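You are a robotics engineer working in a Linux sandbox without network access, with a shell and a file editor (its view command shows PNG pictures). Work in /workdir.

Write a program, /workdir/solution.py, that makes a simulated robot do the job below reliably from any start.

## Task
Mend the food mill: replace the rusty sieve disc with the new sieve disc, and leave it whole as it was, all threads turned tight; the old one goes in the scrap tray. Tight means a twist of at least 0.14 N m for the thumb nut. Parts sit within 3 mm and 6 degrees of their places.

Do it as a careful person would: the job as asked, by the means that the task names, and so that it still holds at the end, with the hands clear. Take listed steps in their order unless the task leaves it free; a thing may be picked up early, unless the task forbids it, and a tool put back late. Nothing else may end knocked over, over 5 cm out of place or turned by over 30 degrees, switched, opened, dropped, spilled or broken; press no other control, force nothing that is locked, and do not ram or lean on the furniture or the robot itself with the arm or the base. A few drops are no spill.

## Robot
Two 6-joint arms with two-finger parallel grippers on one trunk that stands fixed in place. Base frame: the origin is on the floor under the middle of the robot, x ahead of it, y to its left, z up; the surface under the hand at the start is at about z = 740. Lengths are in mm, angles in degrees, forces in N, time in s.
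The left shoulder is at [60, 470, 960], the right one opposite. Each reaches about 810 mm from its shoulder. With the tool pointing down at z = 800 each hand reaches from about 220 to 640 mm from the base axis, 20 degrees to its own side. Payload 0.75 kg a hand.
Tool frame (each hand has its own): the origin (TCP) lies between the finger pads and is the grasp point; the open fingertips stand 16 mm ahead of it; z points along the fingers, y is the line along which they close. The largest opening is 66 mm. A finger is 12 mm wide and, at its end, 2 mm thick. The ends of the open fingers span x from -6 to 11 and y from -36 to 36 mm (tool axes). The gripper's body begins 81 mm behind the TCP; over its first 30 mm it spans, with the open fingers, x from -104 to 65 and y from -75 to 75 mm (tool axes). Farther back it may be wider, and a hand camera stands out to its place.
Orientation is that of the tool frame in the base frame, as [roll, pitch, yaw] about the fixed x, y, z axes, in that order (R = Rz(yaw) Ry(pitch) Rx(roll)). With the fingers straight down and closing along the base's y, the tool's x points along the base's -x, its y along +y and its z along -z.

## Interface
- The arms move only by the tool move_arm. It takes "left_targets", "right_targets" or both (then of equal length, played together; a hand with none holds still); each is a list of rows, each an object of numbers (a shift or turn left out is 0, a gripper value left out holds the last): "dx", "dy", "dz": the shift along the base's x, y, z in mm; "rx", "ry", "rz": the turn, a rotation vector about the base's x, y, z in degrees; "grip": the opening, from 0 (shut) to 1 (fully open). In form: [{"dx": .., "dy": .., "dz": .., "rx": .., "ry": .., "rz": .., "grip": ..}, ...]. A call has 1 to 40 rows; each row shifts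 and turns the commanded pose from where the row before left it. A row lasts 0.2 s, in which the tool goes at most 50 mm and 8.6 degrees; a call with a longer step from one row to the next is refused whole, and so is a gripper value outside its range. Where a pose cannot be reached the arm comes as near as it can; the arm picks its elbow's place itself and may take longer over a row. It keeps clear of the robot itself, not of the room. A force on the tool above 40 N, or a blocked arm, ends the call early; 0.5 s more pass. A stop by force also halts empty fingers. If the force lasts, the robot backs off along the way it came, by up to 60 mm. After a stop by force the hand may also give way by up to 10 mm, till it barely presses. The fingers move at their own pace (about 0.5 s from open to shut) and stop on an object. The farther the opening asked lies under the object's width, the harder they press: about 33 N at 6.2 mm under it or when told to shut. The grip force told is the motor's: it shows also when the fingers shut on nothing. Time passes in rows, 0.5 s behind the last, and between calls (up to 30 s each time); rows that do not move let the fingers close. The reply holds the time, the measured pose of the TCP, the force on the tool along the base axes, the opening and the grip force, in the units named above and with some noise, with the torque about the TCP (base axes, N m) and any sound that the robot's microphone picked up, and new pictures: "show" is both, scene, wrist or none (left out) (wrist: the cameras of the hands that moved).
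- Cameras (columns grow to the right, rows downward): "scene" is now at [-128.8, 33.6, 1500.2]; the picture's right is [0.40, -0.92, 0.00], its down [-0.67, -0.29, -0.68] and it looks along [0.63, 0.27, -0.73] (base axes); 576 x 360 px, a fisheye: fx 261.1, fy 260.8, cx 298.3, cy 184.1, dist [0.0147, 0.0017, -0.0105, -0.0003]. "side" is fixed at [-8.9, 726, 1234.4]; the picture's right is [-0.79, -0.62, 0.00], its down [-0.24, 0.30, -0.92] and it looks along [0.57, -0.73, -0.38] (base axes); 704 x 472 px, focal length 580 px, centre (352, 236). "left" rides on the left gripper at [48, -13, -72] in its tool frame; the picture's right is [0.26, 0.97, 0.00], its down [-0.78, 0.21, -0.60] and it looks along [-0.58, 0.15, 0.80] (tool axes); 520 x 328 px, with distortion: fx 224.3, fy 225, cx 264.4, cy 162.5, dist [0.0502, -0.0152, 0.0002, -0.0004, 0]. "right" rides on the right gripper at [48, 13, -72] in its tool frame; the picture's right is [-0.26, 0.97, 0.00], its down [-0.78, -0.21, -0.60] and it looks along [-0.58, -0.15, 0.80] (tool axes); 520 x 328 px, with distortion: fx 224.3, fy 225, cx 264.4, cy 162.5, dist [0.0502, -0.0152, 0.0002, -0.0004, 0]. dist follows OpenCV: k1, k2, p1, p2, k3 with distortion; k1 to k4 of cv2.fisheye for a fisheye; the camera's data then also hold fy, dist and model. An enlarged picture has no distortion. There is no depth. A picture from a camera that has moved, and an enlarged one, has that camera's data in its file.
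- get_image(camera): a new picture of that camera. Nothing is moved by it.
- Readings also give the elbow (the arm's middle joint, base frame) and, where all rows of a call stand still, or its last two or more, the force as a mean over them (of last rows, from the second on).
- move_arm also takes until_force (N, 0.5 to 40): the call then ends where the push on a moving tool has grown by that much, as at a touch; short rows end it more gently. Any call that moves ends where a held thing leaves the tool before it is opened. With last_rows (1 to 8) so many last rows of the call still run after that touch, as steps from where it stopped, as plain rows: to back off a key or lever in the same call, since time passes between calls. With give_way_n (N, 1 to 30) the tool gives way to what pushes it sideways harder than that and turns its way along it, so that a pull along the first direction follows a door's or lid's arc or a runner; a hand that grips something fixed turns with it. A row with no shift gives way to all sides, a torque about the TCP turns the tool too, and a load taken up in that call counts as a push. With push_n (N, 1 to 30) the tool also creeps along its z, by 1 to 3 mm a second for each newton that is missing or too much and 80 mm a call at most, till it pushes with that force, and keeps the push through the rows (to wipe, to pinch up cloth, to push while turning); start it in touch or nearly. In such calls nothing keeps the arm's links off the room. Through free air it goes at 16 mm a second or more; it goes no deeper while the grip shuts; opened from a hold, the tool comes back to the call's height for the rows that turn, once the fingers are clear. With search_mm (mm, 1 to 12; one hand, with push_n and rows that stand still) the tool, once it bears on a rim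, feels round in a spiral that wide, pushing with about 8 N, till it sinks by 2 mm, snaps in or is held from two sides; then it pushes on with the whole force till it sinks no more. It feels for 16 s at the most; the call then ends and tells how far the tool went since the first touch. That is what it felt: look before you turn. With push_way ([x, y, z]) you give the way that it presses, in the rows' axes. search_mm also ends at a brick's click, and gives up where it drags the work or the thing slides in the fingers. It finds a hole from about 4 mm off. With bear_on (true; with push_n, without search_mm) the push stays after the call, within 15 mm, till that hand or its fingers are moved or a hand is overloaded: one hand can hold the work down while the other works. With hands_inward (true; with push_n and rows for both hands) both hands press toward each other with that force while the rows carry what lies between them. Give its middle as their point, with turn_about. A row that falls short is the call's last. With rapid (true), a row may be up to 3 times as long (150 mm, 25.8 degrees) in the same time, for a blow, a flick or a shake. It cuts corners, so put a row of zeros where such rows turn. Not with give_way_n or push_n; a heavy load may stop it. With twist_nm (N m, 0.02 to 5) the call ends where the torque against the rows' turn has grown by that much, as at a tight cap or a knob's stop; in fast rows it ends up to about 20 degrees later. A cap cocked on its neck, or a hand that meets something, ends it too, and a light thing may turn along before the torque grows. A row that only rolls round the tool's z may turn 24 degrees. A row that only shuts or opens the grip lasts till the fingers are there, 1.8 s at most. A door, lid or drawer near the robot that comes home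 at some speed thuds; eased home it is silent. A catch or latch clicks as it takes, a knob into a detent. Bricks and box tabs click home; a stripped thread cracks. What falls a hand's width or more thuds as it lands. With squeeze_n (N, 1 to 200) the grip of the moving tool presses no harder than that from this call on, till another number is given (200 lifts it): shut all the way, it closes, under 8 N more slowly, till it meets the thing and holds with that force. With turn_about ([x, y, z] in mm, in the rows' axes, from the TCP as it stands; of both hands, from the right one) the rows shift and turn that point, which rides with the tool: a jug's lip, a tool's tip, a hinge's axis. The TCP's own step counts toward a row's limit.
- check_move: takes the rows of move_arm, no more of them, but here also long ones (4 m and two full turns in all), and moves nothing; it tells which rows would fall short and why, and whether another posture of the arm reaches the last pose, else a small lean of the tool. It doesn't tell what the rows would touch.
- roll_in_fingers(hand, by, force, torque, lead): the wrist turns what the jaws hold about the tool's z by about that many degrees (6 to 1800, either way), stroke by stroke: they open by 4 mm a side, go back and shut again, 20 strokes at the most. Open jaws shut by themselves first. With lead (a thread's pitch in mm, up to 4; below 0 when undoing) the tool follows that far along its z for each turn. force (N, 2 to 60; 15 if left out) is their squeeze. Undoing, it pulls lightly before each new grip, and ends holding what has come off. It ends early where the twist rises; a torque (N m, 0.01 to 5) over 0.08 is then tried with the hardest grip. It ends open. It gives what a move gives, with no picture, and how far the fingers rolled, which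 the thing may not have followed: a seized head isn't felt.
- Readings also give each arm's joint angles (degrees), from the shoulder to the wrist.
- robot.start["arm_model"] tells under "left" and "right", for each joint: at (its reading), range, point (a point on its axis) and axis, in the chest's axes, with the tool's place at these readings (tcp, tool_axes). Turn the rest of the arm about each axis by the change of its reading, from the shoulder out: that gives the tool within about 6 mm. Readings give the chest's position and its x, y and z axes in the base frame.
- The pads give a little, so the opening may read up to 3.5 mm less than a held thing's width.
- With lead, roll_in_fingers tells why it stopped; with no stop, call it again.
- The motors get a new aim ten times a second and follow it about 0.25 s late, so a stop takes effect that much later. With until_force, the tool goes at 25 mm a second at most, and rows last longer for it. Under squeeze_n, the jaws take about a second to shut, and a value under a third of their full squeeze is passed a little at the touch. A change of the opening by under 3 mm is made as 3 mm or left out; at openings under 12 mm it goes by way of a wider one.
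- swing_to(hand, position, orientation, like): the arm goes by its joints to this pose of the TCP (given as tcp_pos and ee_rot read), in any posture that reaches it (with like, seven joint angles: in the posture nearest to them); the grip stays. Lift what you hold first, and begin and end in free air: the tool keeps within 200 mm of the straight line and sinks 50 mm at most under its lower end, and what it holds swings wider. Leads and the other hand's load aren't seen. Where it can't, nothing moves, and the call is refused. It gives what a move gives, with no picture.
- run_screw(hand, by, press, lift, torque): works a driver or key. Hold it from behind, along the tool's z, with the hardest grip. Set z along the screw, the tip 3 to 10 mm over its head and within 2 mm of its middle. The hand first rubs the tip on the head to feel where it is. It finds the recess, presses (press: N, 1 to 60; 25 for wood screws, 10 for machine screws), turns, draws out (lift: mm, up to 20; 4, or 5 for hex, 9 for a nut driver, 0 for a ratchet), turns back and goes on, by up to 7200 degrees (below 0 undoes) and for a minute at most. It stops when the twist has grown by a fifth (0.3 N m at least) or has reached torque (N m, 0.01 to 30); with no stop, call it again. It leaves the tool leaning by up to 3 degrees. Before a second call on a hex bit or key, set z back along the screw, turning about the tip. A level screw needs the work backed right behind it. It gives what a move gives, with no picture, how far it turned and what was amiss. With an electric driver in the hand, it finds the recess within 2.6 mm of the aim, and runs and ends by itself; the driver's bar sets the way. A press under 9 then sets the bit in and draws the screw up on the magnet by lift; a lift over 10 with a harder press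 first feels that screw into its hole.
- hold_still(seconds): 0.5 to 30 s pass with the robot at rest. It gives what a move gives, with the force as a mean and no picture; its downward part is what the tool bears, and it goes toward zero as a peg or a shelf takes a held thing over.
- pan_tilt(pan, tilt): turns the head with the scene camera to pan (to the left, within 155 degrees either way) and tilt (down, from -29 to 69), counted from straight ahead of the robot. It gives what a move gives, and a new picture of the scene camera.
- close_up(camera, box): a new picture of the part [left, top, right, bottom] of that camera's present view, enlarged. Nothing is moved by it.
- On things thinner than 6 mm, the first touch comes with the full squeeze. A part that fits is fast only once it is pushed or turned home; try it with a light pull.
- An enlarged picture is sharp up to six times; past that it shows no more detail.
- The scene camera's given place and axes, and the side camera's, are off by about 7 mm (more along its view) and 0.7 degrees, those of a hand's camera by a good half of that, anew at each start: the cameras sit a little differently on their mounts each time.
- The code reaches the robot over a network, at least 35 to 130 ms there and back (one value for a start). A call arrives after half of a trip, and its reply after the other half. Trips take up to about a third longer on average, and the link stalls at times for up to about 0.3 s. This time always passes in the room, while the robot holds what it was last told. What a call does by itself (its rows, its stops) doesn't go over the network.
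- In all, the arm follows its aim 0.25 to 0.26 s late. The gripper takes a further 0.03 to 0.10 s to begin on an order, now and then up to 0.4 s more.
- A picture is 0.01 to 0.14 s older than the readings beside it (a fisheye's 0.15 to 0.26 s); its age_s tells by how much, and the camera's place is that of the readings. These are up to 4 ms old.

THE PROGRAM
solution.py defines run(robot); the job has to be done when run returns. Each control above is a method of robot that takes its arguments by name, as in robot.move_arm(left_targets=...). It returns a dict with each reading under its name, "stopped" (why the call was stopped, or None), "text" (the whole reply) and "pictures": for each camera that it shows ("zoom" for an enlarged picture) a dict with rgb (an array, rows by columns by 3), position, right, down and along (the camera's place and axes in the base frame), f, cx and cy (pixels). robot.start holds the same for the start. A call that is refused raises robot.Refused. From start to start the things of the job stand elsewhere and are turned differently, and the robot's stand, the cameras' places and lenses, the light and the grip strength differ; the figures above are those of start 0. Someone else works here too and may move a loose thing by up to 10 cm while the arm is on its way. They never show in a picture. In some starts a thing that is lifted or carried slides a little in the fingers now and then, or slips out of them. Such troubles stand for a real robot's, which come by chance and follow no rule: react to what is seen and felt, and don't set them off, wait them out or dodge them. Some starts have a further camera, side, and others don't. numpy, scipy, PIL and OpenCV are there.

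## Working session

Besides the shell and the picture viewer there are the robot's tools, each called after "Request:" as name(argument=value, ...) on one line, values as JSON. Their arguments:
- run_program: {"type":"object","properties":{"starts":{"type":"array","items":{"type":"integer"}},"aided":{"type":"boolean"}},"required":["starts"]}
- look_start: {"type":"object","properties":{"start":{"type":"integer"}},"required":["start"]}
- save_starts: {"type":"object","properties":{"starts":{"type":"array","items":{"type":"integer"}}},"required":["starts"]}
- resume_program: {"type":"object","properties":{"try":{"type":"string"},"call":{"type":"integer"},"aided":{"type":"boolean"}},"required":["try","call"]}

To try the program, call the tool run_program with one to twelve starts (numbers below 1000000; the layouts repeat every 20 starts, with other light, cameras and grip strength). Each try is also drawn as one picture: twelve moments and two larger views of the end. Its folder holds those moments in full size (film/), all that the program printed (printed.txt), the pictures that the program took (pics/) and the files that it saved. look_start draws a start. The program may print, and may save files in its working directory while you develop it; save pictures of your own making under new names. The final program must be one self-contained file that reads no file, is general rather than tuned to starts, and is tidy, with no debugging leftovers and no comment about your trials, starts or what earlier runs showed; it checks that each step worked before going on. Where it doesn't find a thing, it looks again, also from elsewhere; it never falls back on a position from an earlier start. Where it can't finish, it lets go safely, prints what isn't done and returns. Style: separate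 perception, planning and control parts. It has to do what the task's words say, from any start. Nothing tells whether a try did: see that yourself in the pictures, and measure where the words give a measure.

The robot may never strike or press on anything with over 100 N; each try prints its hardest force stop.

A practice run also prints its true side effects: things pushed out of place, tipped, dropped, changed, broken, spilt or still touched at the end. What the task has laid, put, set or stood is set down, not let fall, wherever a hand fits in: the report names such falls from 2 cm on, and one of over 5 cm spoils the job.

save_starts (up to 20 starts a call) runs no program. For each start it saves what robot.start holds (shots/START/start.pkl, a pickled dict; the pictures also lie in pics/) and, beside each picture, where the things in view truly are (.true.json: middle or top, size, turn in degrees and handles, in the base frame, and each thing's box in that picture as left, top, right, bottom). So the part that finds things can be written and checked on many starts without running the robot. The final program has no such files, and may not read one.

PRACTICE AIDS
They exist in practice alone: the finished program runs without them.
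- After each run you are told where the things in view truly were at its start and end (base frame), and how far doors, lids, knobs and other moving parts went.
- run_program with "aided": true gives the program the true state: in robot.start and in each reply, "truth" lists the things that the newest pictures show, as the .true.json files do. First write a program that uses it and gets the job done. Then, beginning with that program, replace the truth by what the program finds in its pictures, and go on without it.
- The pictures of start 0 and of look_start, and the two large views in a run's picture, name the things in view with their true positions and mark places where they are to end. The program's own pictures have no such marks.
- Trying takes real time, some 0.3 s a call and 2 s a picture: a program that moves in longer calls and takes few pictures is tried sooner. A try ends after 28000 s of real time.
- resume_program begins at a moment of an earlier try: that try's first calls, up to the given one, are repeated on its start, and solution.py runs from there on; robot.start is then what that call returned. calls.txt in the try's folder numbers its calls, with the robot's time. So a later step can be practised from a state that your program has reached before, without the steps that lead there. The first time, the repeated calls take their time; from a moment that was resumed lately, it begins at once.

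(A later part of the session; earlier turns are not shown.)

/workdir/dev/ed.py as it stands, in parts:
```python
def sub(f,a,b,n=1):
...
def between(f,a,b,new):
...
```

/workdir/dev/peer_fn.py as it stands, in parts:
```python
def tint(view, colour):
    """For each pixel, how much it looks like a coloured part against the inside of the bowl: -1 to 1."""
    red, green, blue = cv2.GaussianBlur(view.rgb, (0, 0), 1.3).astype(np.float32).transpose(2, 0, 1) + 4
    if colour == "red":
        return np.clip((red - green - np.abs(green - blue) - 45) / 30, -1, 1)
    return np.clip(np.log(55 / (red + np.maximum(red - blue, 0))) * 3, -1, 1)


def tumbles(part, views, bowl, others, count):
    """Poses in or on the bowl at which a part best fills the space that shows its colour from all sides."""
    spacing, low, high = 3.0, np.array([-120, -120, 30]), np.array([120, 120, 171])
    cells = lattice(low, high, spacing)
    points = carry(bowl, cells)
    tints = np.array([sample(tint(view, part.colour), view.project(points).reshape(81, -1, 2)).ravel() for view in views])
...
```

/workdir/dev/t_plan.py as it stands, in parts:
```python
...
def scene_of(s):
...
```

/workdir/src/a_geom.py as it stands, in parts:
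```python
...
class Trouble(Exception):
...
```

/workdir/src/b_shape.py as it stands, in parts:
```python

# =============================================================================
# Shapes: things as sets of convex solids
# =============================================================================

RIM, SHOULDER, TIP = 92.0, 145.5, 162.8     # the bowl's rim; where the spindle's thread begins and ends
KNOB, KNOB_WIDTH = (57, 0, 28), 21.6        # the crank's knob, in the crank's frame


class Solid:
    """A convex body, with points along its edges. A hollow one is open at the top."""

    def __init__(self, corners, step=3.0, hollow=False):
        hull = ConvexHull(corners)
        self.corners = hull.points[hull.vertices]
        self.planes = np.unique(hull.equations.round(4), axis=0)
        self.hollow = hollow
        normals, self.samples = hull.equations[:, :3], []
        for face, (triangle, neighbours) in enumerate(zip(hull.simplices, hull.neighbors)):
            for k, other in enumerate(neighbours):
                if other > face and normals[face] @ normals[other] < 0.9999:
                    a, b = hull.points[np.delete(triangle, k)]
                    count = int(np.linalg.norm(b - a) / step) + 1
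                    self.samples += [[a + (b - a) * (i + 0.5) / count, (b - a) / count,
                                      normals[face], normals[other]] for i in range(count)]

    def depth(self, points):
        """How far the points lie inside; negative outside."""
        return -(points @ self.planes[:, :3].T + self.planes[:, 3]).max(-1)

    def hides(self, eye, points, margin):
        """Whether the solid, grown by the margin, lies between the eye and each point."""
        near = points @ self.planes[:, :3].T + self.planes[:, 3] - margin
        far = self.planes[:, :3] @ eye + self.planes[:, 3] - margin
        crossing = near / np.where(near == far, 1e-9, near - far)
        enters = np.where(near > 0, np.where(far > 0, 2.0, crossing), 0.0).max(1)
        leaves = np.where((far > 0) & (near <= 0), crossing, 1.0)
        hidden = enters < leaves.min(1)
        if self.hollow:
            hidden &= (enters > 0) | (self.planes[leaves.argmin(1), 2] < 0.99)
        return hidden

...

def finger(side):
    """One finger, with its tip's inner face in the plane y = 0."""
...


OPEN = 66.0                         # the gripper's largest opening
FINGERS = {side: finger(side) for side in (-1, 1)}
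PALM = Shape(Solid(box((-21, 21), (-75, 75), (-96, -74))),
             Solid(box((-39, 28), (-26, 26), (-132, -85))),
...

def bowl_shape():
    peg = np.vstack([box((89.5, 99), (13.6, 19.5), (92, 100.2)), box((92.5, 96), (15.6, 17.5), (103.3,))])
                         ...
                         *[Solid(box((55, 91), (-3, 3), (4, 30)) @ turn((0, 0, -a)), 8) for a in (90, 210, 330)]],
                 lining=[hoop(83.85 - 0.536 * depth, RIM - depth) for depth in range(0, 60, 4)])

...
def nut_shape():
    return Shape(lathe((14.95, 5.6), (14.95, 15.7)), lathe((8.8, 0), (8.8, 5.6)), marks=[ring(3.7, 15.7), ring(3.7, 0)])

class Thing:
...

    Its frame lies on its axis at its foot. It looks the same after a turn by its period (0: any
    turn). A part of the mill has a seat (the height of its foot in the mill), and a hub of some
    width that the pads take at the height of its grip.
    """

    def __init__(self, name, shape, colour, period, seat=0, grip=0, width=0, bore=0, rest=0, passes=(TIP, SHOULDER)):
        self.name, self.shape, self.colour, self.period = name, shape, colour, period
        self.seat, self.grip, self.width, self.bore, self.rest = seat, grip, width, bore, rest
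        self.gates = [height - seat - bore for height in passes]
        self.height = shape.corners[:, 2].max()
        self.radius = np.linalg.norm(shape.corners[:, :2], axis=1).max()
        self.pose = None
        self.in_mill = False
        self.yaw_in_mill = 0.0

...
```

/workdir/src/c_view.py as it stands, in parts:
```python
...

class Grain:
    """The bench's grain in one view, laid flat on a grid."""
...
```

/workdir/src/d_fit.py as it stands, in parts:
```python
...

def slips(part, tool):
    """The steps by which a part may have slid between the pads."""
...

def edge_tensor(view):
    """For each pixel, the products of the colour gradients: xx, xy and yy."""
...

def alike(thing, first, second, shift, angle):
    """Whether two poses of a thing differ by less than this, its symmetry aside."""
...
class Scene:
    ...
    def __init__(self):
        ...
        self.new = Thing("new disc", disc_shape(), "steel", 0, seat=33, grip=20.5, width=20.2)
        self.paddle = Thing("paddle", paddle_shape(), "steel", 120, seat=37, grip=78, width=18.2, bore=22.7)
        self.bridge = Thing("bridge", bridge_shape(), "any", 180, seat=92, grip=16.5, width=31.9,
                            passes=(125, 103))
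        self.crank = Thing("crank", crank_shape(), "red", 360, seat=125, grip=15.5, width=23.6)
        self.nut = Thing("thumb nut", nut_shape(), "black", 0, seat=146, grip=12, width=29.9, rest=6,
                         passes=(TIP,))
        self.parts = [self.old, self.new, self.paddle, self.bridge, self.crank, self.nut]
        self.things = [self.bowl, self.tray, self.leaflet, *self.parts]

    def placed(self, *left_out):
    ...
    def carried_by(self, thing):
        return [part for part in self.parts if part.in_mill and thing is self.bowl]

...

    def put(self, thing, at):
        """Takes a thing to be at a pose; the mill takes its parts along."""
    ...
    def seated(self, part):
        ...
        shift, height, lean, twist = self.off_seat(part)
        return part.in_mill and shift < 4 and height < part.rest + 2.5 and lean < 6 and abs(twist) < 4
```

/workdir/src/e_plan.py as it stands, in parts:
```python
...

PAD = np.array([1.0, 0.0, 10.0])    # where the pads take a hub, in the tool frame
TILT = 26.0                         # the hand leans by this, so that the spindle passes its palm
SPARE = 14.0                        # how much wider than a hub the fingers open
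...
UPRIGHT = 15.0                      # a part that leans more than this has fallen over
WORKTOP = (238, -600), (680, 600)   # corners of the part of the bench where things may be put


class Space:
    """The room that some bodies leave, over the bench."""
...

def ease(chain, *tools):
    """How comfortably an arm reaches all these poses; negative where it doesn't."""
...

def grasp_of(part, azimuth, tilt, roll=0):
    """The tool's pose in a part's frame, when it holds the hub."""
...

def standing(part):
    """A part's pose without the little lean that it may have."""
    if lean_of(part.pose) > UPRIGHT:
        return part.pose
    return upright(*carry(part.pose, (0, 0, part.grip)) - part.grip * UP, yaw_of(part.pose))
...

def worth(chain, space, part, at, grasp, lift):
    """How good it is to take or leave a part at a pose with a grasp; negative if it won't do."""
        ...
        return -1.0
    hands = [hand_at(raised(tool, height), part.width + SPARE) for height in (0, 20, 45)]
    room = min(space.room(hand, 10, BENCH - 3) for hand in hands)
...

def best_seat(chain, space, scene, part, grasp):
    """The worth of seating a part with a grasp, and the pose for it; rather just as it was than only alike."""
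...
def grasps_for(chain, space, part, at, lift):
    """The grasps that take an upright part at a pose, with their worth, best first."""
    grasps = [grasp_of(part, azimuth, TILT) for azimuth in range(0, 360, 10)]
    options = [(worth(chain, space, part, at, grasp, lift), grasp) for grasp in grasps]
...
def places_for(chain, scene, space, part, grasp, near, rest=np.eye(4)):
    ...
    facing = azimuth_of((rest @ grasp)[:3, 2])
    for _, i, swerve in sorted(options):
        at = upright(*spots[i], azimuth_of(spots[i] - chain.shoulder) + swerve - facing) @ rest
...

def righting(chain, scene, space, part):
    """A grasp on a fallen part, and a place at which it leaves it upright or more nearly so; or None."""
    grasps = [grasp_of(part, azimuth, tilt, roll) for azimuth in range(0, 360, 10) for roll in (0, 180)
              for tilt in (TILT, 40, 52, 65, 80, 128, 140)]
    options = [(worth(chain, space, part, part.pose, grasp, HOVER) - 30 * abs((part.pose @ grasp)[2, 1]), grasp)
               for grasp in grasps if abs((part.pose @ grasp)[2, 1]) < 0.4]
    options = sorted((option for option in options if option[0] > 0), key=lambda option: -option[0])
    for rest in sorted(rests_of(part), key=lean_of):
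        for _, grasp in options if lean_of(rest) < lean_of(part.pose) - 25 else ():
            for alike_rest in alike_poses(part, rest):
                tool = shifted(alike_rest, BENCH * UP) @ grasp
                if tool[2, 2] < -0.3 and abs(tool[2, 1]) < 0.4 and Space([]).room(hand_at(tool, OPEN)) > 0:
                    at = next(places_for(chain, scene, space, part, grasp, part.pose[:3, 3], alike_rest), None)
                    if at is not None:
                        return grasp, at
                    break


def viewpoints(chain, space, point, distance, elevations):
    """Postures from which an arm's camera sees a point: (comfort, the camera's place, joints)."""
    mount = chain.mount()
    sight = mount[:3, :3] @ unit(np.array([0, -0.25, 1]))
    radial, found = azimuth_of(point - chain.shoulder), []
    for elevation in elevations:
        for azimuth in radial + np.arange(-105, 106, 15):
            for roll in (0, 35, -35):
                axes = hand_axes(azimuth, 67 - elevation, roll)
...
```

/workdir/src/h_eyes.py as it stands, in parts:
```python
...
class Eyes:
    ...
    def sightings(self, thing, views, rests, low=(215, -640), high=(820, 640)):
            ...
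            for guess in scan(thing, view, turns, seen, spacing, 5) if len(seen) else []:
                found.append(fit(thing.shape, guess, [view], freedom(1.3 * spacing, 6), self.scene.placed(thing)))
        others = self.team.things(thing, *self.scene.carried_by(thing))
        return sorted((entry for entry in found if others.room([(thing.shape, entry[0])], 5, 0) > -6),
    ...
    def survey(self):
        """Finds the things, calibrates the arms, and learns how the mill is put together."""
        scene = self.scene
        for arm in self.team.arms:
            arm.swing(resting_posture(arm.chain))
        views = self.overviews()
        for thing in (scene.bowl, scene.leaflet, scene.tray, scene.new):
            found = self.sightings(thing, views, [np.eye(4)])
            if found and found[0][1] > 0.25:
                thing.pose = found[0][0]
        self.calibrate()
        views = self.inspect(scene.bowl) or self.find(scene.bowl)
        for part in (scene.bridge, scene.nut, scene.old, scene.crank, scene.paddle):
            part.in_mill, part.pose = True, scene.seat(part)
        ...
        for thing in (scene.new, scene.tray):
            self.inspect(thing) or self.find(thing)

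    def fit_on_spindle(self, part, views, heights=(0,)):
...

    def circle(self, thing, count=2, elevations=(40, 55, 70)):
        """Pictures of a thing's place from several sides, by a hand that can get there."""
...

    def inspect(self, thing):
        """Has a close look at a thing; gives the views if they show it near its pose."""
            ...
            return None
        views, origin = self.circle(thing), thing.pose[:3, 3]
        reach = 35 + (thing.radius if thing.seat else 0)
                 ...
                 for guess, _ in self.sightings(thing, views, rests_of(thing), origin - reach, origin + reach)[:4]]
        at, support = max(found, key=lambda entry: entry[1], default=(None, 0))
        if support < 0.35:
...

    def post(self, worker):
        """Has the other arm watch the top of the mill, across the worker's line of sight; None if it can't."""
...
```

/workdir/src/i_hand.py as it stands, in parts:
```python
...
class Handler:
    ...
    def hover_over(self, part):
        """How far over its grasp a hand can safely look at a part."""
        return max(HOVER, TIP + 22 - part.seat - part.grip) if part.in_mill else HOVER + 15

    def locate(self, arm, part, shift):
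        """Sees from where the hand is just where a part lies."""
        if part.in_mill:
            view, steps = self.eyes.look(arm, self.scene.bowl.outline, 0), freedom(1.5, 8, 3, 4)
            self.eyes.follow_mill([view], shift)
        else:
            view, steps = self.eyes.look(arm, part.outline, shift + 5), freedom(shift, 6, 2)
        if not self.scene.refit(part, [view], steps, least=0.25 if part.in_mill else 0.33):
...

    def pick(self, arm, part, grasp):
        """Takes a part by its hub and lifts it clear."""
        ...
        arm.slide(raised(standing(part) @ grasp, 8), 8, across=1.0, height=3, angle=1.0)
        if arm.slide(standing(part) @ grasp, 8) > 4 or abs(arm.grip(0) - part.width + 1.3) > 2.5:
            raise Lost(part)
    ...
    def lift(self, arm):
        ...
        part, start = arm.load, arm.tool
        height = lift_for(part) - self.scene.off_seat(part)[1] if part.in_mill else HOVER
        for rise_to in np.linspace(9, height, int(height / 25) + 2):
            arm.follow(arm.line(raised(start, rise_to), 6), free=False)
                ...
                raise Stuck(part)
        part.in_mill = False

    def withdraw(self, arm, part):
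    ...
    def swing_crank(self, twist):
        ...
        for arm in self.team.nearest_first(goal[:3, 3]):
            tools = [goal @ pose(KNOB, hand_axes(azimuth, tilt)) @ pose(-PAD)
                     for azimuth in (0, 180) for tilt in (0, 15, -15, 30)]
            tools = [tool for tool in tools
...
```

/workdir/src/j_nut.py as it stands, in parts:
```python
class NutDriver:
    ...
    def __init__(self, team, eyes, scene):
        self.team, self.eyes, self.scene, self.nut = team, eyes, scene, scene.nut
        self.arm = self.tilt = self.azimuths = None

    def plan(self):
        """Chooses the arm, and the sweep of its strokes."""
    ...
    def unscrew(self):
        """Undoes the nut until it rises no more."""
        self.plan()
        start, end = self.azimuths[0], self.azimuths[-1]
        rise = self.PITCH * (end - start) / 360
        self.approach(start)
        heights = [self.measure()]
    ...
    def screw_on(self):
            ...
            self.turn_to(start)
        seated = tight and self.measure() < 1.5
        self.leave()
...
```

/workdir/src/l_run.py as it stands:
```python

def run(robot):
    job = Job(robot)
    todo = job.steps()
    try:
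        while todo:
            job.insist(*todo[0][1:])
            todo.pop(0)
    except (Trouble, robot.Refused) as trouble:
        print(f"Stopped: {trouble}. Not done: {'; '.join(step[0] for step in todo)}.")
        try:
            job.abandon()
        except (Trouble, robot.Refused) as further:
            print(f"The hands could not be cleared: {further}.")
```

View /tmp/m.png

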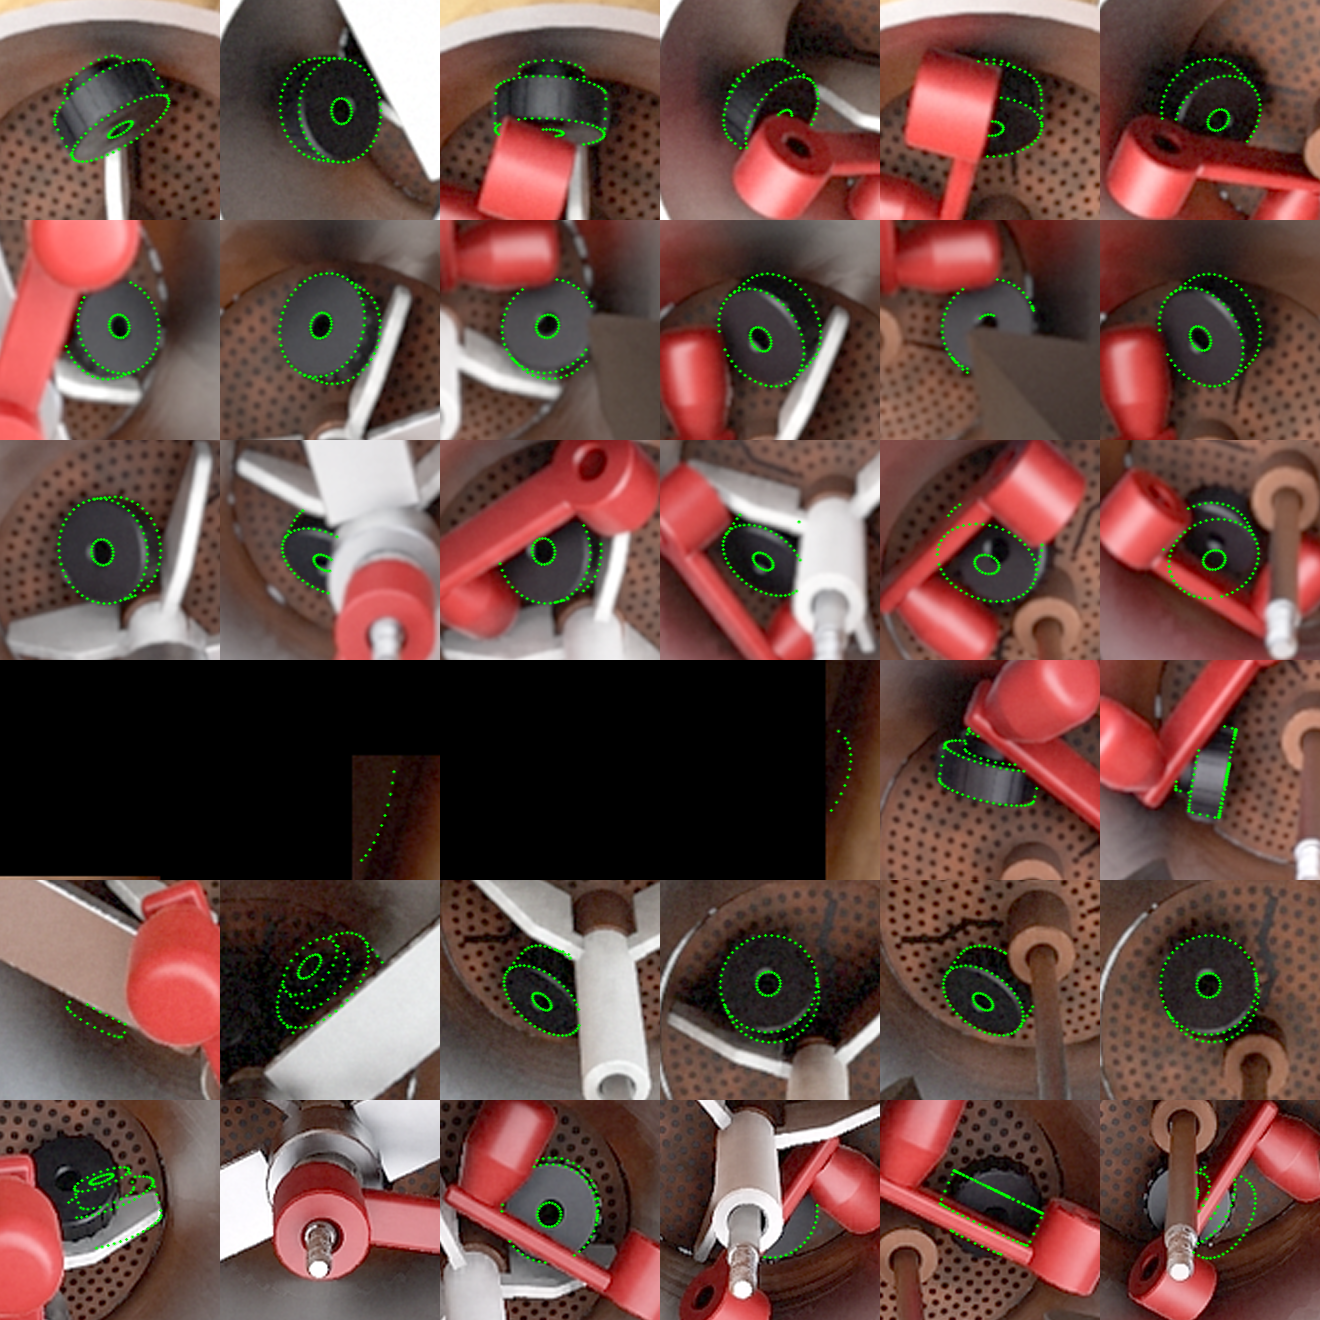

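```bash
cd /workdir/dev; cat > e1.py <<'EOF'
from ed import *
# ---- shapes
sub('b_shape.py','''    Its frame lies on its axis at its foot. It looks the same after a turn by its period (0: any
    turn). A part of the mill has a seat (the height of its foot in the mill), and a hub of some
    width that the pads take at the height of its grip.
    """

    def __init__(self, name, shape, colour, period, seat=0, grip=0, width=0, bore=0, rest=0, passes=(TIP, SHOULDER)):
''','''    Its frame lies on its axis at its foot. It looks the same after a turn by its period (0: any
    turn). A part of the mill has a seat (the height of its foot in the mill), and a hub of some
    width that the pads take at the height of its grip; a fallen one may also be taken at its other
    holds. Its bore begins at some height, and has to get past the steps of the spindle.
    """

    def __init__(self, name, shape, colour, period, seat=0, grip=0, width=0, holds=(), bore=0, rest=0,
                 passes=(TIP, SHOULDER)):
''')
sub('b_shape.py','''        self.pose = None
        self.in_mill = False
''','''        self.holds = [(0, 0, grip), *holds]
        self.middle = shape.corners.mean(0)
        self.core = shape.layer(0.5, np.inf, 2.0) if seat else None
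        self.pose = None
        self.missing = False                # it has to be looked for
        self.in_mill = False                # it is on the spindle
        self.astray = False                 # it lies loose in or on the bowl
''')
sub('b_shape.py','lathe((8.8, 0), (8.8, 5.6)), marks','lathe((7.6, 0), (8.8, 1.2), (8.8, 5.6)),\n                 marks')
# ---- fitting
between('d_fit.py','def slips(part, tool):','def edge_tensor(view):','''def play(part, at, shifts, turns, pivot):
    """Steps made of some shifts, and of turns about a point; a round part shows no turn about its axis."""
    turns = np.vstack([turns, 0.8 * np.linalg.norm(turns[0]) * at[:3, 2]]) if part.period else np.array(turns)
    return np.vstack([np.c_[shifts, np.zeros((3, 3))], np.c_[np.radians(np.cross(turns, at[:3, 3] - pivot)), turns]])


def slips(part, tool):
    """The steps by which a part may have slid between the pads."""
    x, y, z = tool[:3, :3].T
    return play(part, part.pose, [6 * x, y, 6 * z], [12 * y, 2 * np.cross(y, part.pose[:3, 2])], carry(tool, PAD))


def wobble(part, at, shift, angle):
    """The steps by which a fallen part may lie off a guess."""
    return play(part, at, shift * np.eye(3), angle * at[:3, :2].T, carry(at, part.middle))


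''')
sub('e_plan.py','PAD = np.array([1.0, 0.0, 10.0])    # where the pads take a hub, in the tool frame\n','')
sub('b_shape.py',"OPEN = 66.0                         # the gripper's largest opening\n","OPEN = 66.0                         # the gripper's largest opening\nPAD = np.array([1.0, 0.0, 10.0])    # where the pads take a hub, in the tool frame\n")
sub('c_view.py','''class Grain:''','''def tint(view, colour):
    """For each pixel, from -1 to 1, how much it looks like a part of this colour against the bowl's inside."""
    red, green, blue = cv2.GaussianBlur(view.rgb, (0, 0), 1.3).astype(np.float32).transpose(2, 0, 1) + 4
    if colour == "red":
        return np.clip((red - green - np.abs(green - blue) - 45) / 30, -1, 1)
    if colour == "black":
        return np.clip(3 * np.log(55 / np.maximum(red, 2 * red - blue)), -1, 1)
    if colour == "rust":
        return np.minimum(np.clip((np.log(red / green) - 0.25) * 10, -1, 1), 2.0 * colour_mask(view, "any") - 1)
    return np.clip(4 * np.log(blue / 110), -1, 1)


class Grain:''')
sub('d_fit.py','''def alike(thing, first, second, shift, angle):''','''class Cloud:
    """The space in and over the bowl, and how much each cell of it shows a colour from all sides."""

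    SPACING, LOW, HIGH, EMPTY = 3.0, np.array([-120, -120, 30]), np.array([120, 120, 171]), -0.6

    def __init__(self, colour, views, bowl, others):
        self.bowl, self.cells = bowl, lattice(self.LOW, self.HIGH, self.SPACING)
        self.size = ((self.HIGH - self.LOW) / self.SPACING).astype(int) + 1
        points, heights = carry(bowl, self.cells), self.cells[:, 2]
        tints = np.array([sample(tint(view, colour), view.project(points).reshape(self.size[0], -1, 2)).ravel()
                          for view in views])
        free = np.linalg.norm(self.cells[:, :2], axis=1) < np.where(heights > RIM, 115, inner_radius(heights))
        likely = free & ((tints > 0).sum(0) >= 2)
        seen = np.array([in_sight(view, points[likely], others) for view in views])
        votes = np.minimum(tints, 1.5 * tints)[:, likely] * seen
        self.evidence = np.full(len(points), self.EMPTY)
        self.evidence[likely] = np.maximum(votes.sum(0) / (seen.sum(0) + 1), self.EMPTY)

    def poses(self, part, count):
        """Poses at which a part fills the coloured space, best first; found by a random search."""
        chance, random = np.maximum(self.evidence, 0) ** 2, np.random.default_rng(0)
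        if np.count_nonzero(chance) < 20:
            return []
        core, shell = (random.choice(points, 100) - part.middle for points in (part.core, part.shape.layer(-5, -2.5)))

        def score(turns, places):
            points = np.vstack([core, shell]) @ turns.transpose(0, 2, 1) + places[:, None]
            cells = np.clip(np.rint((points - self.LOW) / self.SPACING).astype(int), 0, self.size - 1)
            values = self.evidence.reshape(self.size)[tuple(cells.transpose(2, 0, 1))]
            return values[:, :100].mean(1) - 0.4 * values[:, 100:].mean(1)

        turns = Rotation.from_quat(random.normal(size=(20000, 4))).as_matrix()
        places = (random.choice(self.cells, len(turns), p=chance / chance.sum())
                  - np.einsum("nij,nj->ni", turns, random.choice(core, len(turns))))
        keep = np.argsort(-score(turns, places))[:600]
        turns, places, scores = turns[keep], places[keep], score(turns[keep], places[keep])
        for size in np.geomspace(1, 0.2, 50):
            new_turns = Rotation.from_rotvec(random.normal(0, 0.25 * size, places.shape)).as_matrix() @ turns
            new_places = places + random.normal(0, 4 * size, places.shape)
            new_scores = score(new_turns, new_places)
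            better = new_scores > scores
            turns[better], places[better], scores[better] = new_turns[better], new_places[better], new_scores[better]
        chosen = []
        for i in np.argsort(-scores):
            at = self.bowl @ pose(places[i], turns[i]) @ pose(-part.middle)
            if len(chosen) < count and not any(alike(part, at, other, 8, 20) for other in chosen):
                chosen.append(at)
        return chosen


def every_way_up(part, guesses):
    """Poses of a round part at the first few places of some guesses, with its axis in all directions."""
    spots = []
    for spot in (carry(at, part.middle) for at in guesses):
        if all(np.linalg.norm(spot - other) > 12 for other in spots):
            spots.append(spot)
    return [pose(spot, turn((0, 0, azimuth)) @ turn((0, lean, 0))) @ pose(-part.middle)
            for spot in spots[:3] for lean in range(0, 181, 30)
            for azimuth in np.linspace(0, 360, int(1 + 11 * np.sin(np.radians(lean))), endpoint=False)]


def fit_in_bowl(part, views, bowl, others):
    """The pose in or on the bowl at which a fallen part fits some views best, and its support."""
    guesses, space = Cloud(part.colour, views, bowl, others).poses(part, 30), Space(others)
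    found = [(at, 0.0) for at in (every_way_up(part, guesses) if part.radius < 20 else guesses[:15])]
    for shift, angle in ((8, 16), (4, 10), (2, 5)):
        found = [max(fit(part.shape, at, views, wobble(part, at, shift, angle), others, 1 + (shift < 8)),
                     (at, support), key=lambda entry: entry[1]) for at, support in found]
        borne = [entry for entry in found if -8 < space.room([(part.shape, entry[0])], 8, 0) < shift / 2 + 1.5]
        found = sorted(borne, key=lambda entry: -entry[1])[:5]
    return found[0] if found else (None, 0.0)


def alike(thing, first, second, shift, angle):''')
sub('b_shape.py','def bowl_shape():','''def inner_radius(height):
    """The radius of the bowl's inside."""
    return 83.85 - 0.536 * (RIM - height)


def bowl_shape():''')
sub('b_shape.py','[hoop(83.85 - 0.536 * depth, RIM - depth) for depth in range(0, 60, 4)]','[hoop(inner_radius(height), height) for height in np.arange(RIM, 33, -4)]')
s=open('../src/e_plan.py').read(); i=s.index('class Space:'); j=s.index('def ease(')
space=s[i:j]; open('../src/e_plan.py','w').write(s[:i]+s[j:])
sub('b_shape.py','def finger(side):',space+'def finger(side):')
between('d_fit.py','        self.paddle = Thing("paddle"','        self.parts =','''        self.paddle = Thing("paddle", paddle_shape(), "steel", 120, seat=37, grip=78, width=18.2,
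                            holds=[(0, 0, 55)], bore=22.7)
        self.bridge = Thing("bridge", bridge_shape(), "any", 180, seat=92, grip=16.5, width=31.9,
                            holds=[(0, 0, 9)], passes=(125, 103))
        self.crank = Thing("crank", crank_shape(), "red", 360, seat=125, grip=15.5, width=23.6,
                           holds=[(0, 0, 9), KNOB])
        self.nut = Thing("thumb nut", nut_shape(), "black", 0, seat=146, grip=12, width=29.9,
                         holds=[(0, 0, 8)], rest=6, passes=(TIP,))
''')
sub('d_fit.py','if part.in_mill and thing is self.bowl]','''if (part.in_mill or part.astray) and thing is self.bowl]''')
sub('d_fit.py','''    def put(self, thing, at):''','''    def evident(self, thing, at, views):
        """How far, up to 1, some view shows a part at a pose uncovered and in its colour."""
        if not thing.seat:
            return 1.0
        points = carry(at, thing.core[::len(thing.core) // 300 + 1])
        shares = [(sample(colour_mask(view, thing.colour).astype(np.uint8), view.project(points)[None], False)[0]
                   * in_sight(view, points, self.placed(thing))).mean() for view in views]
        return min(max(shares) / 0.4, 1.0)

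    def put(self, thing, at):''')
between('d_fit.py','        return part.in_mill and shift < 4',None,'''        return (part.in_mill and shift < 4 and height < part.rest + 2.5 and lean < 7
                and (abs(twist) < 4 or part is self.crank))
''')
# ---- planning
between('e_plan.py','def grasp_of(part','def standing(part):','''def grasp_at(hold, azimuth, tilt, roll=0):
    """The tool's pose in a part's frame, when the pads lie on either side of a point."""
    return pose(hold, hand_axes(azimuth, tilt, roll)) @ pose(-PAD)


''')
sub('e_plan.py','grasps = [grasp_of(part, azimuth, TILT)','grasps = [grasp_at(part.holds[0], azimuth, TILT)')
sub('e_plan.py','    if lean_of(part.pose) > UPRIGHT:\n','    if part.astray or lean_of(part.pose) > UPRIGHT:\n')
sub('i_hand.py','goal @ pose(KNOB, hand_axes(azimuth, tilt)) @ pose(-PAD)\n                     for','goal @ grasp_at(KNOB, azimuth, tilt) for')
between('e_plan.py','    hands = [hand_at(raised(tool, height)','def best_seat(','''    room, own = 10.0, Space([(part.shape, at)])
    for height in (0, 10, 22, 45, max(lift, 60)):
        hand = hand_at(raised(tool, height), part.width + SPARE)
        room = min(room, space.room(hand, 10, BENCH - 3), 10 if own.room(hand, 4, 0) > 0.5 else 0)
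        if room < 2:
            return -1.0
    return comfort + room + own.room(hand_at(tool, part.width + SPARE), 4, 0)


''')
sub('e_plan.py','''def worth(chain''','''def way_out(scene, part):
    """How far a part has to be lifted from where it lies."""
    if part.in_mill:
        return lift_for(part) - scene.off_seat(part)[1]
    return max(HOVER, BENCH + RIM + 25 - part.outline[:, 2].min()) if part.astray else HOVER


def worth(chain''')
between('e_plan.py','def righting(chain','def viewpoints(','''def righting(chain, scene, space, part):
    """A grasp on a fallen part, and a place that it leaves it at: out of the bowl, or more nearly upright."""
    def handy(tool):
        return tool[2, 2] < -0.35 and abs(tool[2, 1]) < 0.55

    lift = way_out(scene, part)
    if min(space.room([(part.shape, raised(part.pose, height))], 3, 0) for height in np.arange(15, lift, 10)) < -2:
        return None
    grasps = [grasp_at(hold, azimuth, tilt, roll) for hold in part.holds for azimuth in range(0, 360, 10)
              for tilt in range(0, 180, 13) for roll in (0, 180)]
    options = [(worth(chain, space, part, part.pose, grasp, lift), grasp)
               for grasp in grasps if handy(part.pose @ grasp)]
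    options = sorted(((value - 20 * abs((part.pose @ grasp)[2, 1]), grasp) for value, grasp in options if value > 0),
                     key=lambda option: -option[0])
    for rest in sorted(rests_of(part), key=lean_of):
        if not part.astray and lean_of(rest) > lean_of(part.pose) - UPRIGHT:
            break
        ways = [(grasp, alike_rest) for _, grasp in options for alike_rest in alike_poses(part, rest)
                if handy(alike_rest @ grasp) and Space([]).room(hand_at(alike_rest @ grasp, OPEN), 1, 0) > 0]
        for grasp, alike_rest in ways[::len(ways) // 20 + 1]:
            at = next(places_for(chain, scene, space, part, grasp, part.pose[:3, 3], alike_rest), None)
            if at is not None:
                return grasp, at


''')
sub('e_plan.py','for _, i, swerve in sorted(options):','for _, i, swerve in sorted(options)[:600]:')
# ---- eyes
sub('h_eyes.py','''                found.append(fit(thing.shape, guess, [view], freedom(1.3 * spacing, 6), self.scene.placed(thing)))
''','''                at, support = fit(thing.shape, guess, [view], freedom(1.3 * spacing, 6), self.scene.placed(thing))
                found.append((at, support * self.scene.evident(thing, at, [view])))
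''')
sub('h_eyes.py','views = self.inspect(scene.bowl) or self.find(scene.bowl)','views = self.confirm(scene.bowl)')
sub('h_eyes.py','            self.inspect(thing) or self.find(thing)\n','            self.confirm(thing)\n')
between('h_eyes.py','        at, support = max(found, key=lambda entry: entry[1], default=(None, 0))','    def post(self, worker):','''        found = [(at, support * self.scene.evident(thing, at, views)) for at, support in found]
        at, support = max(found, key=lambda entry: entry[1], default=(None, 0))
        if support > 0.2 and thing.seat:
            at, support = fit(thing.shape, at, views, wobble(thing, at, 4, 6), self.scene.placed(thing))
        if support < 0.35:
            return None
        self.scene.put(thing, at)
        return views

    def peer(self, part):
        """Looks into the bowl from all sides for a part that has fallen; gives the views if they show it."""
        scene = self.scene
        part.pose, part.astray = None, False
        views = self.circle(scene.bowl, 4, (55, 70))
        self.follow_mill(views, 8)
        if scene.paddle.in_mill:
            scene.paddle.pose, _ = self.fit_on_spindle(scene.paddle, views)
        at, support = fit_in_bowl(part, views, scene.bowl.pose, scene.placed())
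        if support < 0.36:
            return None
        part.pose, part.astray = at, True
        return views

    def on_spindle(self, part):
        """Whether a part is still on the spindle."""
        part.pose = self.scene.seat(part)
        views = self.confirm(self.scene.bowl, (55, 70))
        part.pose, support = self.fit_on_spindle(part, views, (0, 4, 8, 12))
        part.in_mill = support * self.scene.evident(part, part.pose, views) > 0.35
        return part.in_mill

    def find(self, thing):
        """Looks all over for a thing that isn't where it was; gives the views that show it, or None."""
        def follow_up(views):
            for guess, support in self.sightings(thing, views, rests_of(thing))[:4]:
                if support > 0.25 and all(np.linalg.norm(guess[:3, 3] - spot) > 35 for spot in tried):
                    tried.append(guess[:3, 3])
                    self.scene.put(thing, guess)
                    confirmed = self.inspect(thing)
                    if confirmed:
                        return confirmed

        middle, tried = np.zeros(3) if thing.pose is None else thing.pose[:3, 3], []
        searches = [lambda: follow_up(self.overviews()), lambda: thing.seat and self.peer(thing)]
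        for search in searches[::-1] if thing.astray else searches:
            views = search()
            if views:
                return views
        return next(filter(None, map(follow_up, self.tour(middle))), None)

    def confirm(self, thing, elevations=(40, 55, 70)):
        """Close views of a thing, wherever it now is."""
        views = self.inspect(thing, elevations) or self.find(thing)
        if not views:
            raise Trouble(f"the {thing.name} is nowhere to be seen")
        return views

''')
sub('h_eyes.py','def inspect(self, thing):','def inspect(self, thing, elevations=(40, 55, 70)):')
sub('h_eyes.py','self.circle(thing), thing.pose','self.circle(thing, 2, elevations), thing.pose')
sub('h_eyes.py','def circle(self, thing, count=2, elevations=(40, 55, 70)):','def circle(self, thing, count, elevations):')
# ---- handler
between('i_hand.py','        return max(HOVER, TIP + 22','    def locate(','''        if part.in_mill:
            return max(HOVER, TIP + 22 - part.seat - part.grip)
        return max(HOVER + 15, way_out(self.scene, part))

''')
between('i_hand.py','        if part.in_mill:\n            view, steps','    def pick(','''        scene = self.scene
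        if part.in_mill or part.astray:
            view = self.eyes.look(arm, scene.bowl.outline, 0)
            self.eyes.follow_mill([view], shift)
            found = part.astray or scene.refit(part, [view], freedom(1.5, 8, 3, 4), least=0.25)
        else:
            found = scene.refit(part, [self.eyes.look(arm, part.outline, shift + 5)], freedom(shift, 6, 2))
        if not found:
            raise Lost(part)

''')
sub('i_hand.py','''        height = lift_for(part) - self.scene.off_seat(part)[1] if part.in_mill else HOVER
''','''        height = max(way_out(self.scene, part), 10)
''')
sub('i_hand.py','        part.in_mill = False\n','        part.in_mill = part.astray = False\n')
sub('i_hand.py','abs(arm.grip(0) - part.width + 1.3) > 2.5','abs(arm.grip(0) - part.width + 1.5) > 3')
sub('j_nut.py','''        self.arm = self.tilt = self.azimuths = None
''','''        self.arm = self.tilt = self.azimuths = None
        self.tight = False
''')
sub('j_nut.py','''        self.plan()
        start, end = self.azimuths[0], self.azimuths[-1]
''','''        self.plan()
        self.tight = False
        start, end = self.azimuths[0], self.azimuths[-1]
''')
between('j_nut.py','        seated = tight and',None,'''        self.tight = tight and self.measure() < 1.5
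        self.leave()
''')
open('../src/k_job.py','w').write('''

# =============================================================================
# The job
# =============================================================================

class Job:
    """The steps of mending the mill. What is due follows from where the things are."""

    MOST_STEPS = 70
    MOST_FAULTS = 4

    def __init__(self, robot):
        self.robot, self.scene = robot, Scene()
        self.team = Team(robot, self.scene)
        self.eyes = Eyes(robot, self.team, self.scene)
        self.handler = Handler(self.team, self.eyes, self.scene)
        self.driver = NutDriver(self.team, self.eyes, self.scene)
        self.surveyed = self.scrapped = self.checked = False

    def due(self):
        """The steps that are left, in their order: (words, function, arguments)."""
        scene = self.scene
        mended = self.scrapped and not scene.old.in_mill
        steps = [(not self.surveyed, "find the things", self.survey)]
        steps += [(thing.missing, f"find the {thing.name}", self.recover, thing) for thing in scene.things]
        steps += [(part.astray, f"take the {part.name} out of the bowl", self.rescue, part) for part in scene.parts]
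        steps += [(scene.old.in_mill and part.in_mill, f"take off the {part.name}", self.remove, part)
                  for part in scene.parts[:1:-1]]
        steps += [(not mended, "put the rusty disc in the scrap tray", self.scrap)]
        steps += [(not (mended and scene.seated(part)) or self.team.holder(part),
                   f"put on the {part.name}", self.install, part) for part in scene.parts[1:]]
        steps += [(not self.driver.tight, "turn the thumb nut tight", self.tighten),
                  (not self.checked, "check the mill", self.check)]
        return [step[1:] for step in steps if step[0]]

    def mend(self):
        """Does what is due until nothing is. What moves or slips is looked for and taken up again."""
        faults = 0
        for _ in range(self.MOST_STEPS):
            if not self.due():
                return self.team.rest()
            _, step, *things = self.due()[0]
            try:
                step(*things)
            except Lost as lost:
                lost.thing.missing = True
            except (Trouble, self.robot.Refused):
                faults += 1
                if faults == self.MOST_FAULTS:
                    raise
                self.empty_hands()
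                for thing in (self.scene.bowl, *things):
                    thing.missing = self.surveyed
        raise Trouble("too much went wrong")

    def survey(self):
        self.eyes.survey()
        self.surveyed = True

    def take(self, part, choose):
        """The arm that holds a part; if none does, the one that a function chooses picks it up."""
        if self.team.holder(part):
            return self.team.holder(part)
        for _ in range(4):
            if lean_of(part.pose) < UPRIGHT:
                arm, grasp = choose(part)
                self.handler.pick(arm, part, grasp)
                return arm
            if not self.set_up(part):
                break
        raise Trouble(f"the {part.name} has fallen so that it can't be set up")

    def set_up(self, part):
        """Takes a fallen part out of the bowl, or turns it toward upright; False if no hand can."""
        for arm in self.team.nearest_first(part.pose[:3, 3]):
            plan = righting(arm.chain, self.scene, self.team.things(part), part)
            if plan:
                self.handler.pick(arm, part, plan[0])
                self.handler.put_down(arm, plan[1])
                if not self.eyes.inspect(part):
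                    raise Lost(part)
                return True
        return False

    def easiest(self, part, first=None):
        """An arm and a grasp for an upright part."""
        for arm in sorted(self.team.arms, key=lambda arm: arm is not first):
            options = grasps_for(arm.chain, self.team.things(part), part, standing(part), way_out(self.scene, part))
            if options:
                return arm, options[0][1]
        raise Trouble(f"the {part.name} is out of reach")

    def for_seat(self, part, at):
        """An arm and a grasp that take a part at a pose and also seat it, or None."""
        for arm in self.team.arms:
            grasp = grasp_for_seat(arm.chain, self.team.things(part), self.scene, part, at)
            if grasp is not None:
                return arm, grasp

    def lay_aside(self, arm, near, suits=lambda at: True):
        part = arm.load
        at = next(filter(suits, places_for(arm.chain, self.scene, self.team.things(), part, arm.grasp, near)), None)
        if at is None:
            raise Trouble(f"there is no room for the {part.name}")
        self.handler.put_down(arm, at)

    def remove(self, part):
        """Takes the topmost part off the spindle and lays it beside the mill."""
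        if part is self.scene.nut:
            self.driver.unscrew()
        arm = self.take(part, lambda part: self.easiest(part, self.driver.arm if part is self.scene.nut else None))
        self.lay_aside(arm, self.scene.bowl.pose[:3, 3] + (0, 200 * np.sign(arm.chain.shoulder[1]), 0))

    def scrap(self):
        """Puts the rusty disc in the tray; it goes by way of the bench if it has to change hands."""
        scene, team, old = self.scene, self.team, self.scene.old
        bearer = team.nearest_first(scene.tray.pose[:3, 3])[0]
        arm = self.take(old, lambda part: self.easiest(part, bearer))
        space = team.things()
        value, at = max(((worth(arm.chain, space, old, at, arm.grasp, HOVER), at)
                         for at in alike_poses(old, raised(scene.tray.pose, TRAY_FLOOR))), key=lambda entry: entry[0])
        if value < 0:
            other = team.other(arm)
            self.lay_aside(arm, MIDWAY, lambda at: np.linalg.norm((at[:3, 3] - other.chain.shoulder)[:2]) < 660
                           and grasps_for(other.chain, space, old, at, HOVER))
            return team.retire(arm)
        self.handler.put_down(arm, at, scene.tray)
        self.handler.locate(arm, old, 5)
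        self.scrapped = np.abs(carry(inverse(scene.tray.pose), old.pose[:3, 3])).max() < 20

    def install(self, part):
        """Puts a part on the spindle; first somewhere else, if the hand that can take it can't seat it."""
        scene = self.scene
        if self.uncover(part):
            return
        arm = self.take(part, lambda part: self.for_seat(part, standing(part)) or self.easiest(part))
        value, at = best_seat(arm.chain, self.team.things(), scene, part, arm.grasp)
        if value < 0:
            return self.lay_aside(arm, MIDWAY, lambda at: self.for_seat(part, at))
        part.yaw_in_mill = yaw_of(inverse(scene.bowl.pose) @ at)
        self.handler.thread_on(arm)
        self.handler.withdraw(arm, part)
        self.handler.locate(arm, part, 3)

    def tighten(self):
        """Screws the nut on; one that doesn't get tight on its seat is taken off again."""
        self.driver.screw_on()
        if not self.driver.tight:
            self.remove(self.scene.nut)

    def check(self):
        """Looks the mill over. A crank that the nut has dragged along is turned back, and the nut tried again."""
        scene = self.scene
        for _ in range(14):
            views = self.eyes.confirm(scene.bowl)
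            scene.crank.pose, _ = self.eyes.fit_on_spindle(scene.crank, views)
            twist = scene.off_seat(scene.crank)[3]
            if abs(twist) < 3:
                break
            self.driver.tight = False
            self.handler.swing_crank(twist)
        for part in (scene.bridge, scene.crank, scene.nut):
            if not scene.refit(part, views, freedom(1.5, 6, 3, 4), least=0.25):
                raise Lost(part)
        self.checked = self.driver.tight and all(map(scene.seated, scene.parts[1:]))

    def uncover(self, part):
        """Takes off the topmost part that lies over this one; False if there is none."""
        above = [other for other in self.scene.parts if other.in_mill and other.seat > part.seat]
        if above:
            self.remove(above[-1])
        return bool(above)

    def recover(self, thing):
        """Finds a thing again. A part that is nowhere to be seen may lie in the bowl, under the others."""
        self.clear_hands()
        if not thing.seat:
            self.eyes.confirm(thing)
        elif not (thing.in_mill and self.eyes.on_spindle(thing)) and not self.eyes.find(thing):
            thing.pose, thing.astray = None, False
            if not self.uncover(self.scene.old):
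                raise Trouble(f"the {thing.name} is nowhere to be seen")
            return
        thing.missing = False

    def rescue(self, part):
        """Gets a part out of the bowl, or else takes off what is in the way."""
        if not self.set_up(part):
            part.missing = True
            if not self.uncover(self.scene.old):
                raise Trouble(f"the {part.name} has fallen so that it can't be taken")

    def clear_hands(self):
        """Takes the hands, with what they hold, away from whatever they are near."""
        for arm in self.team.arms:
            if self.team.things().room(arm.bodies(arm.tool)) < 15:
                arm.relax()
                if arm.load:
                    self.handler.lift(arm)
                else:
                    arm.grip(max(arm.opening, self.scene.bridge.width + 10))
                    arm.follow(straight(arm.chain, arm.q, HOVER * UP))

    def empty_hands(self):
        """Sets down what the hands hold, and takes them away."""
        self.clear_hands()
        for arm in self.team.arms:
            if arm.load:
                self.lay_aside(arm, arm.tool[:3, 3])
        self.team.rest()
''')
sub('e_plan.py',"WORKTOP =","MIDWAY = np.array([300, 0, BENCH])  # both arms reach the bench round here\nWORKTOP =")
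sub('b_shape.py',"KNOB, KNOB_WIDTH","TRAY_FLOOR = 4.0\nKNOB, KNOB_WIDTH")
open('../src/l_run.py','w').write('''

def run(robot):
    job = Job(robot)
    try:
        job.mend()
    except (Trouble, robot.Refused) as trouble:
        left = [words for words, *_ in job.due()] or ["take the hands to their rest"]
        print(f"Stopped: {trouble}. Not done: {'; '.join(left)}.")
        try:
            job.empty_hands()
        except (Trouble, robot.Refused) as further:
            print(f"The hands could not be cleared: {further}.")
''')
EOF
python e1.py; rm e1.py; cat > t_right.py <<'EOF'
from t_plan import *
sc,R,L=scene_of(5)
for p in sc.parts: p.pose=None; p.in_mill=False
for p in sc.parts[1:]:
    for r in rests_of(p)[1:]:
        p.pose=upright(430,-380,740,70)@r; out=[round(lean_of(p.pose))]; t=time.time()
        while lean_of(p.pose)>UPRIGHT:
            plan=righting(R,sc,Space(sc.placed(p)),p)
            if not plan: out.append('STUCK'); break
            g,at=plan; out.append('(hand %.0f->%.0f at %s)'%(180-lean_of(p.pose@g),180-lean_of(at@g),carry(g,PAD).round())); p.pose=at; out.append(round(lean_of(at)))
        print(p.name,*out,'%.1fs'%(time.time()-t),flush=True)
    p.pose=None
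EOF
timeout 550 python t_right.py
```

```text
new disc 152 STUCK 0.7s
new disc 180 STUCK 0.9s
paddle 118 STUCK 0.9s
paddle 103 (hand 38->65 at [ 0.  0. 55.]) 0 1.4s
paddle 180 (hand 37->40 at [ 0.  0. 55.]) 103 (hand 38->65 at [ 0.  0. 55.]) 0 3.3s
bridge 90 (hand 38->52 at [ 0.  0. 16.]) 0 0.9s
bridge 90 (hand 38->52 at [ 0.  0. 16.]) 0 1.4s
bridge 180 (hand 24->66 at [0. 0. 9.]) 90 (hand 38->52 at [ 0.  0. 16.]) 0 3.6s
crank 82 (hand 30->52 at [ 0.  0. 16.]) 0 2.2s
crank 150 (hand 14->59 at [57.  0. 28.]) 90 (hand 25->65 at [57.  0. 28.]) 0 4.6s
crank 150 (hand 45->66 at [0. 0. 9.]) 82 (hand 30->52 at [ 0.  0. 16.]) 0 5.7s
crank 90 (hand 25->65 at [57.  0. 28.]) 0 1.4s
crank 90 (hand 25->65 at [57.  0. 28.]) 0 2.2s
crank 164 (hand 52->63 at [0. 0. 9.]) 82 (hand 30->52 at [ 0.  0. 16.]) 0 5.8s
crank 90 (hand 27->65 at [57.  0. 28.]) 0 1.4s
thumb nut 90 (hand 38->52 at [ 0.  0. 12.]) 0 1.6s
thumb nut 180 (hand 37->53 at [0. 0. 8.]) 90 (hand 38->52 at [ 0.  0. 12.]) 0 4.5s
thumb nut 38 (hand 12->26 at [ 0.  0. 12.]) 0 3.3s
```

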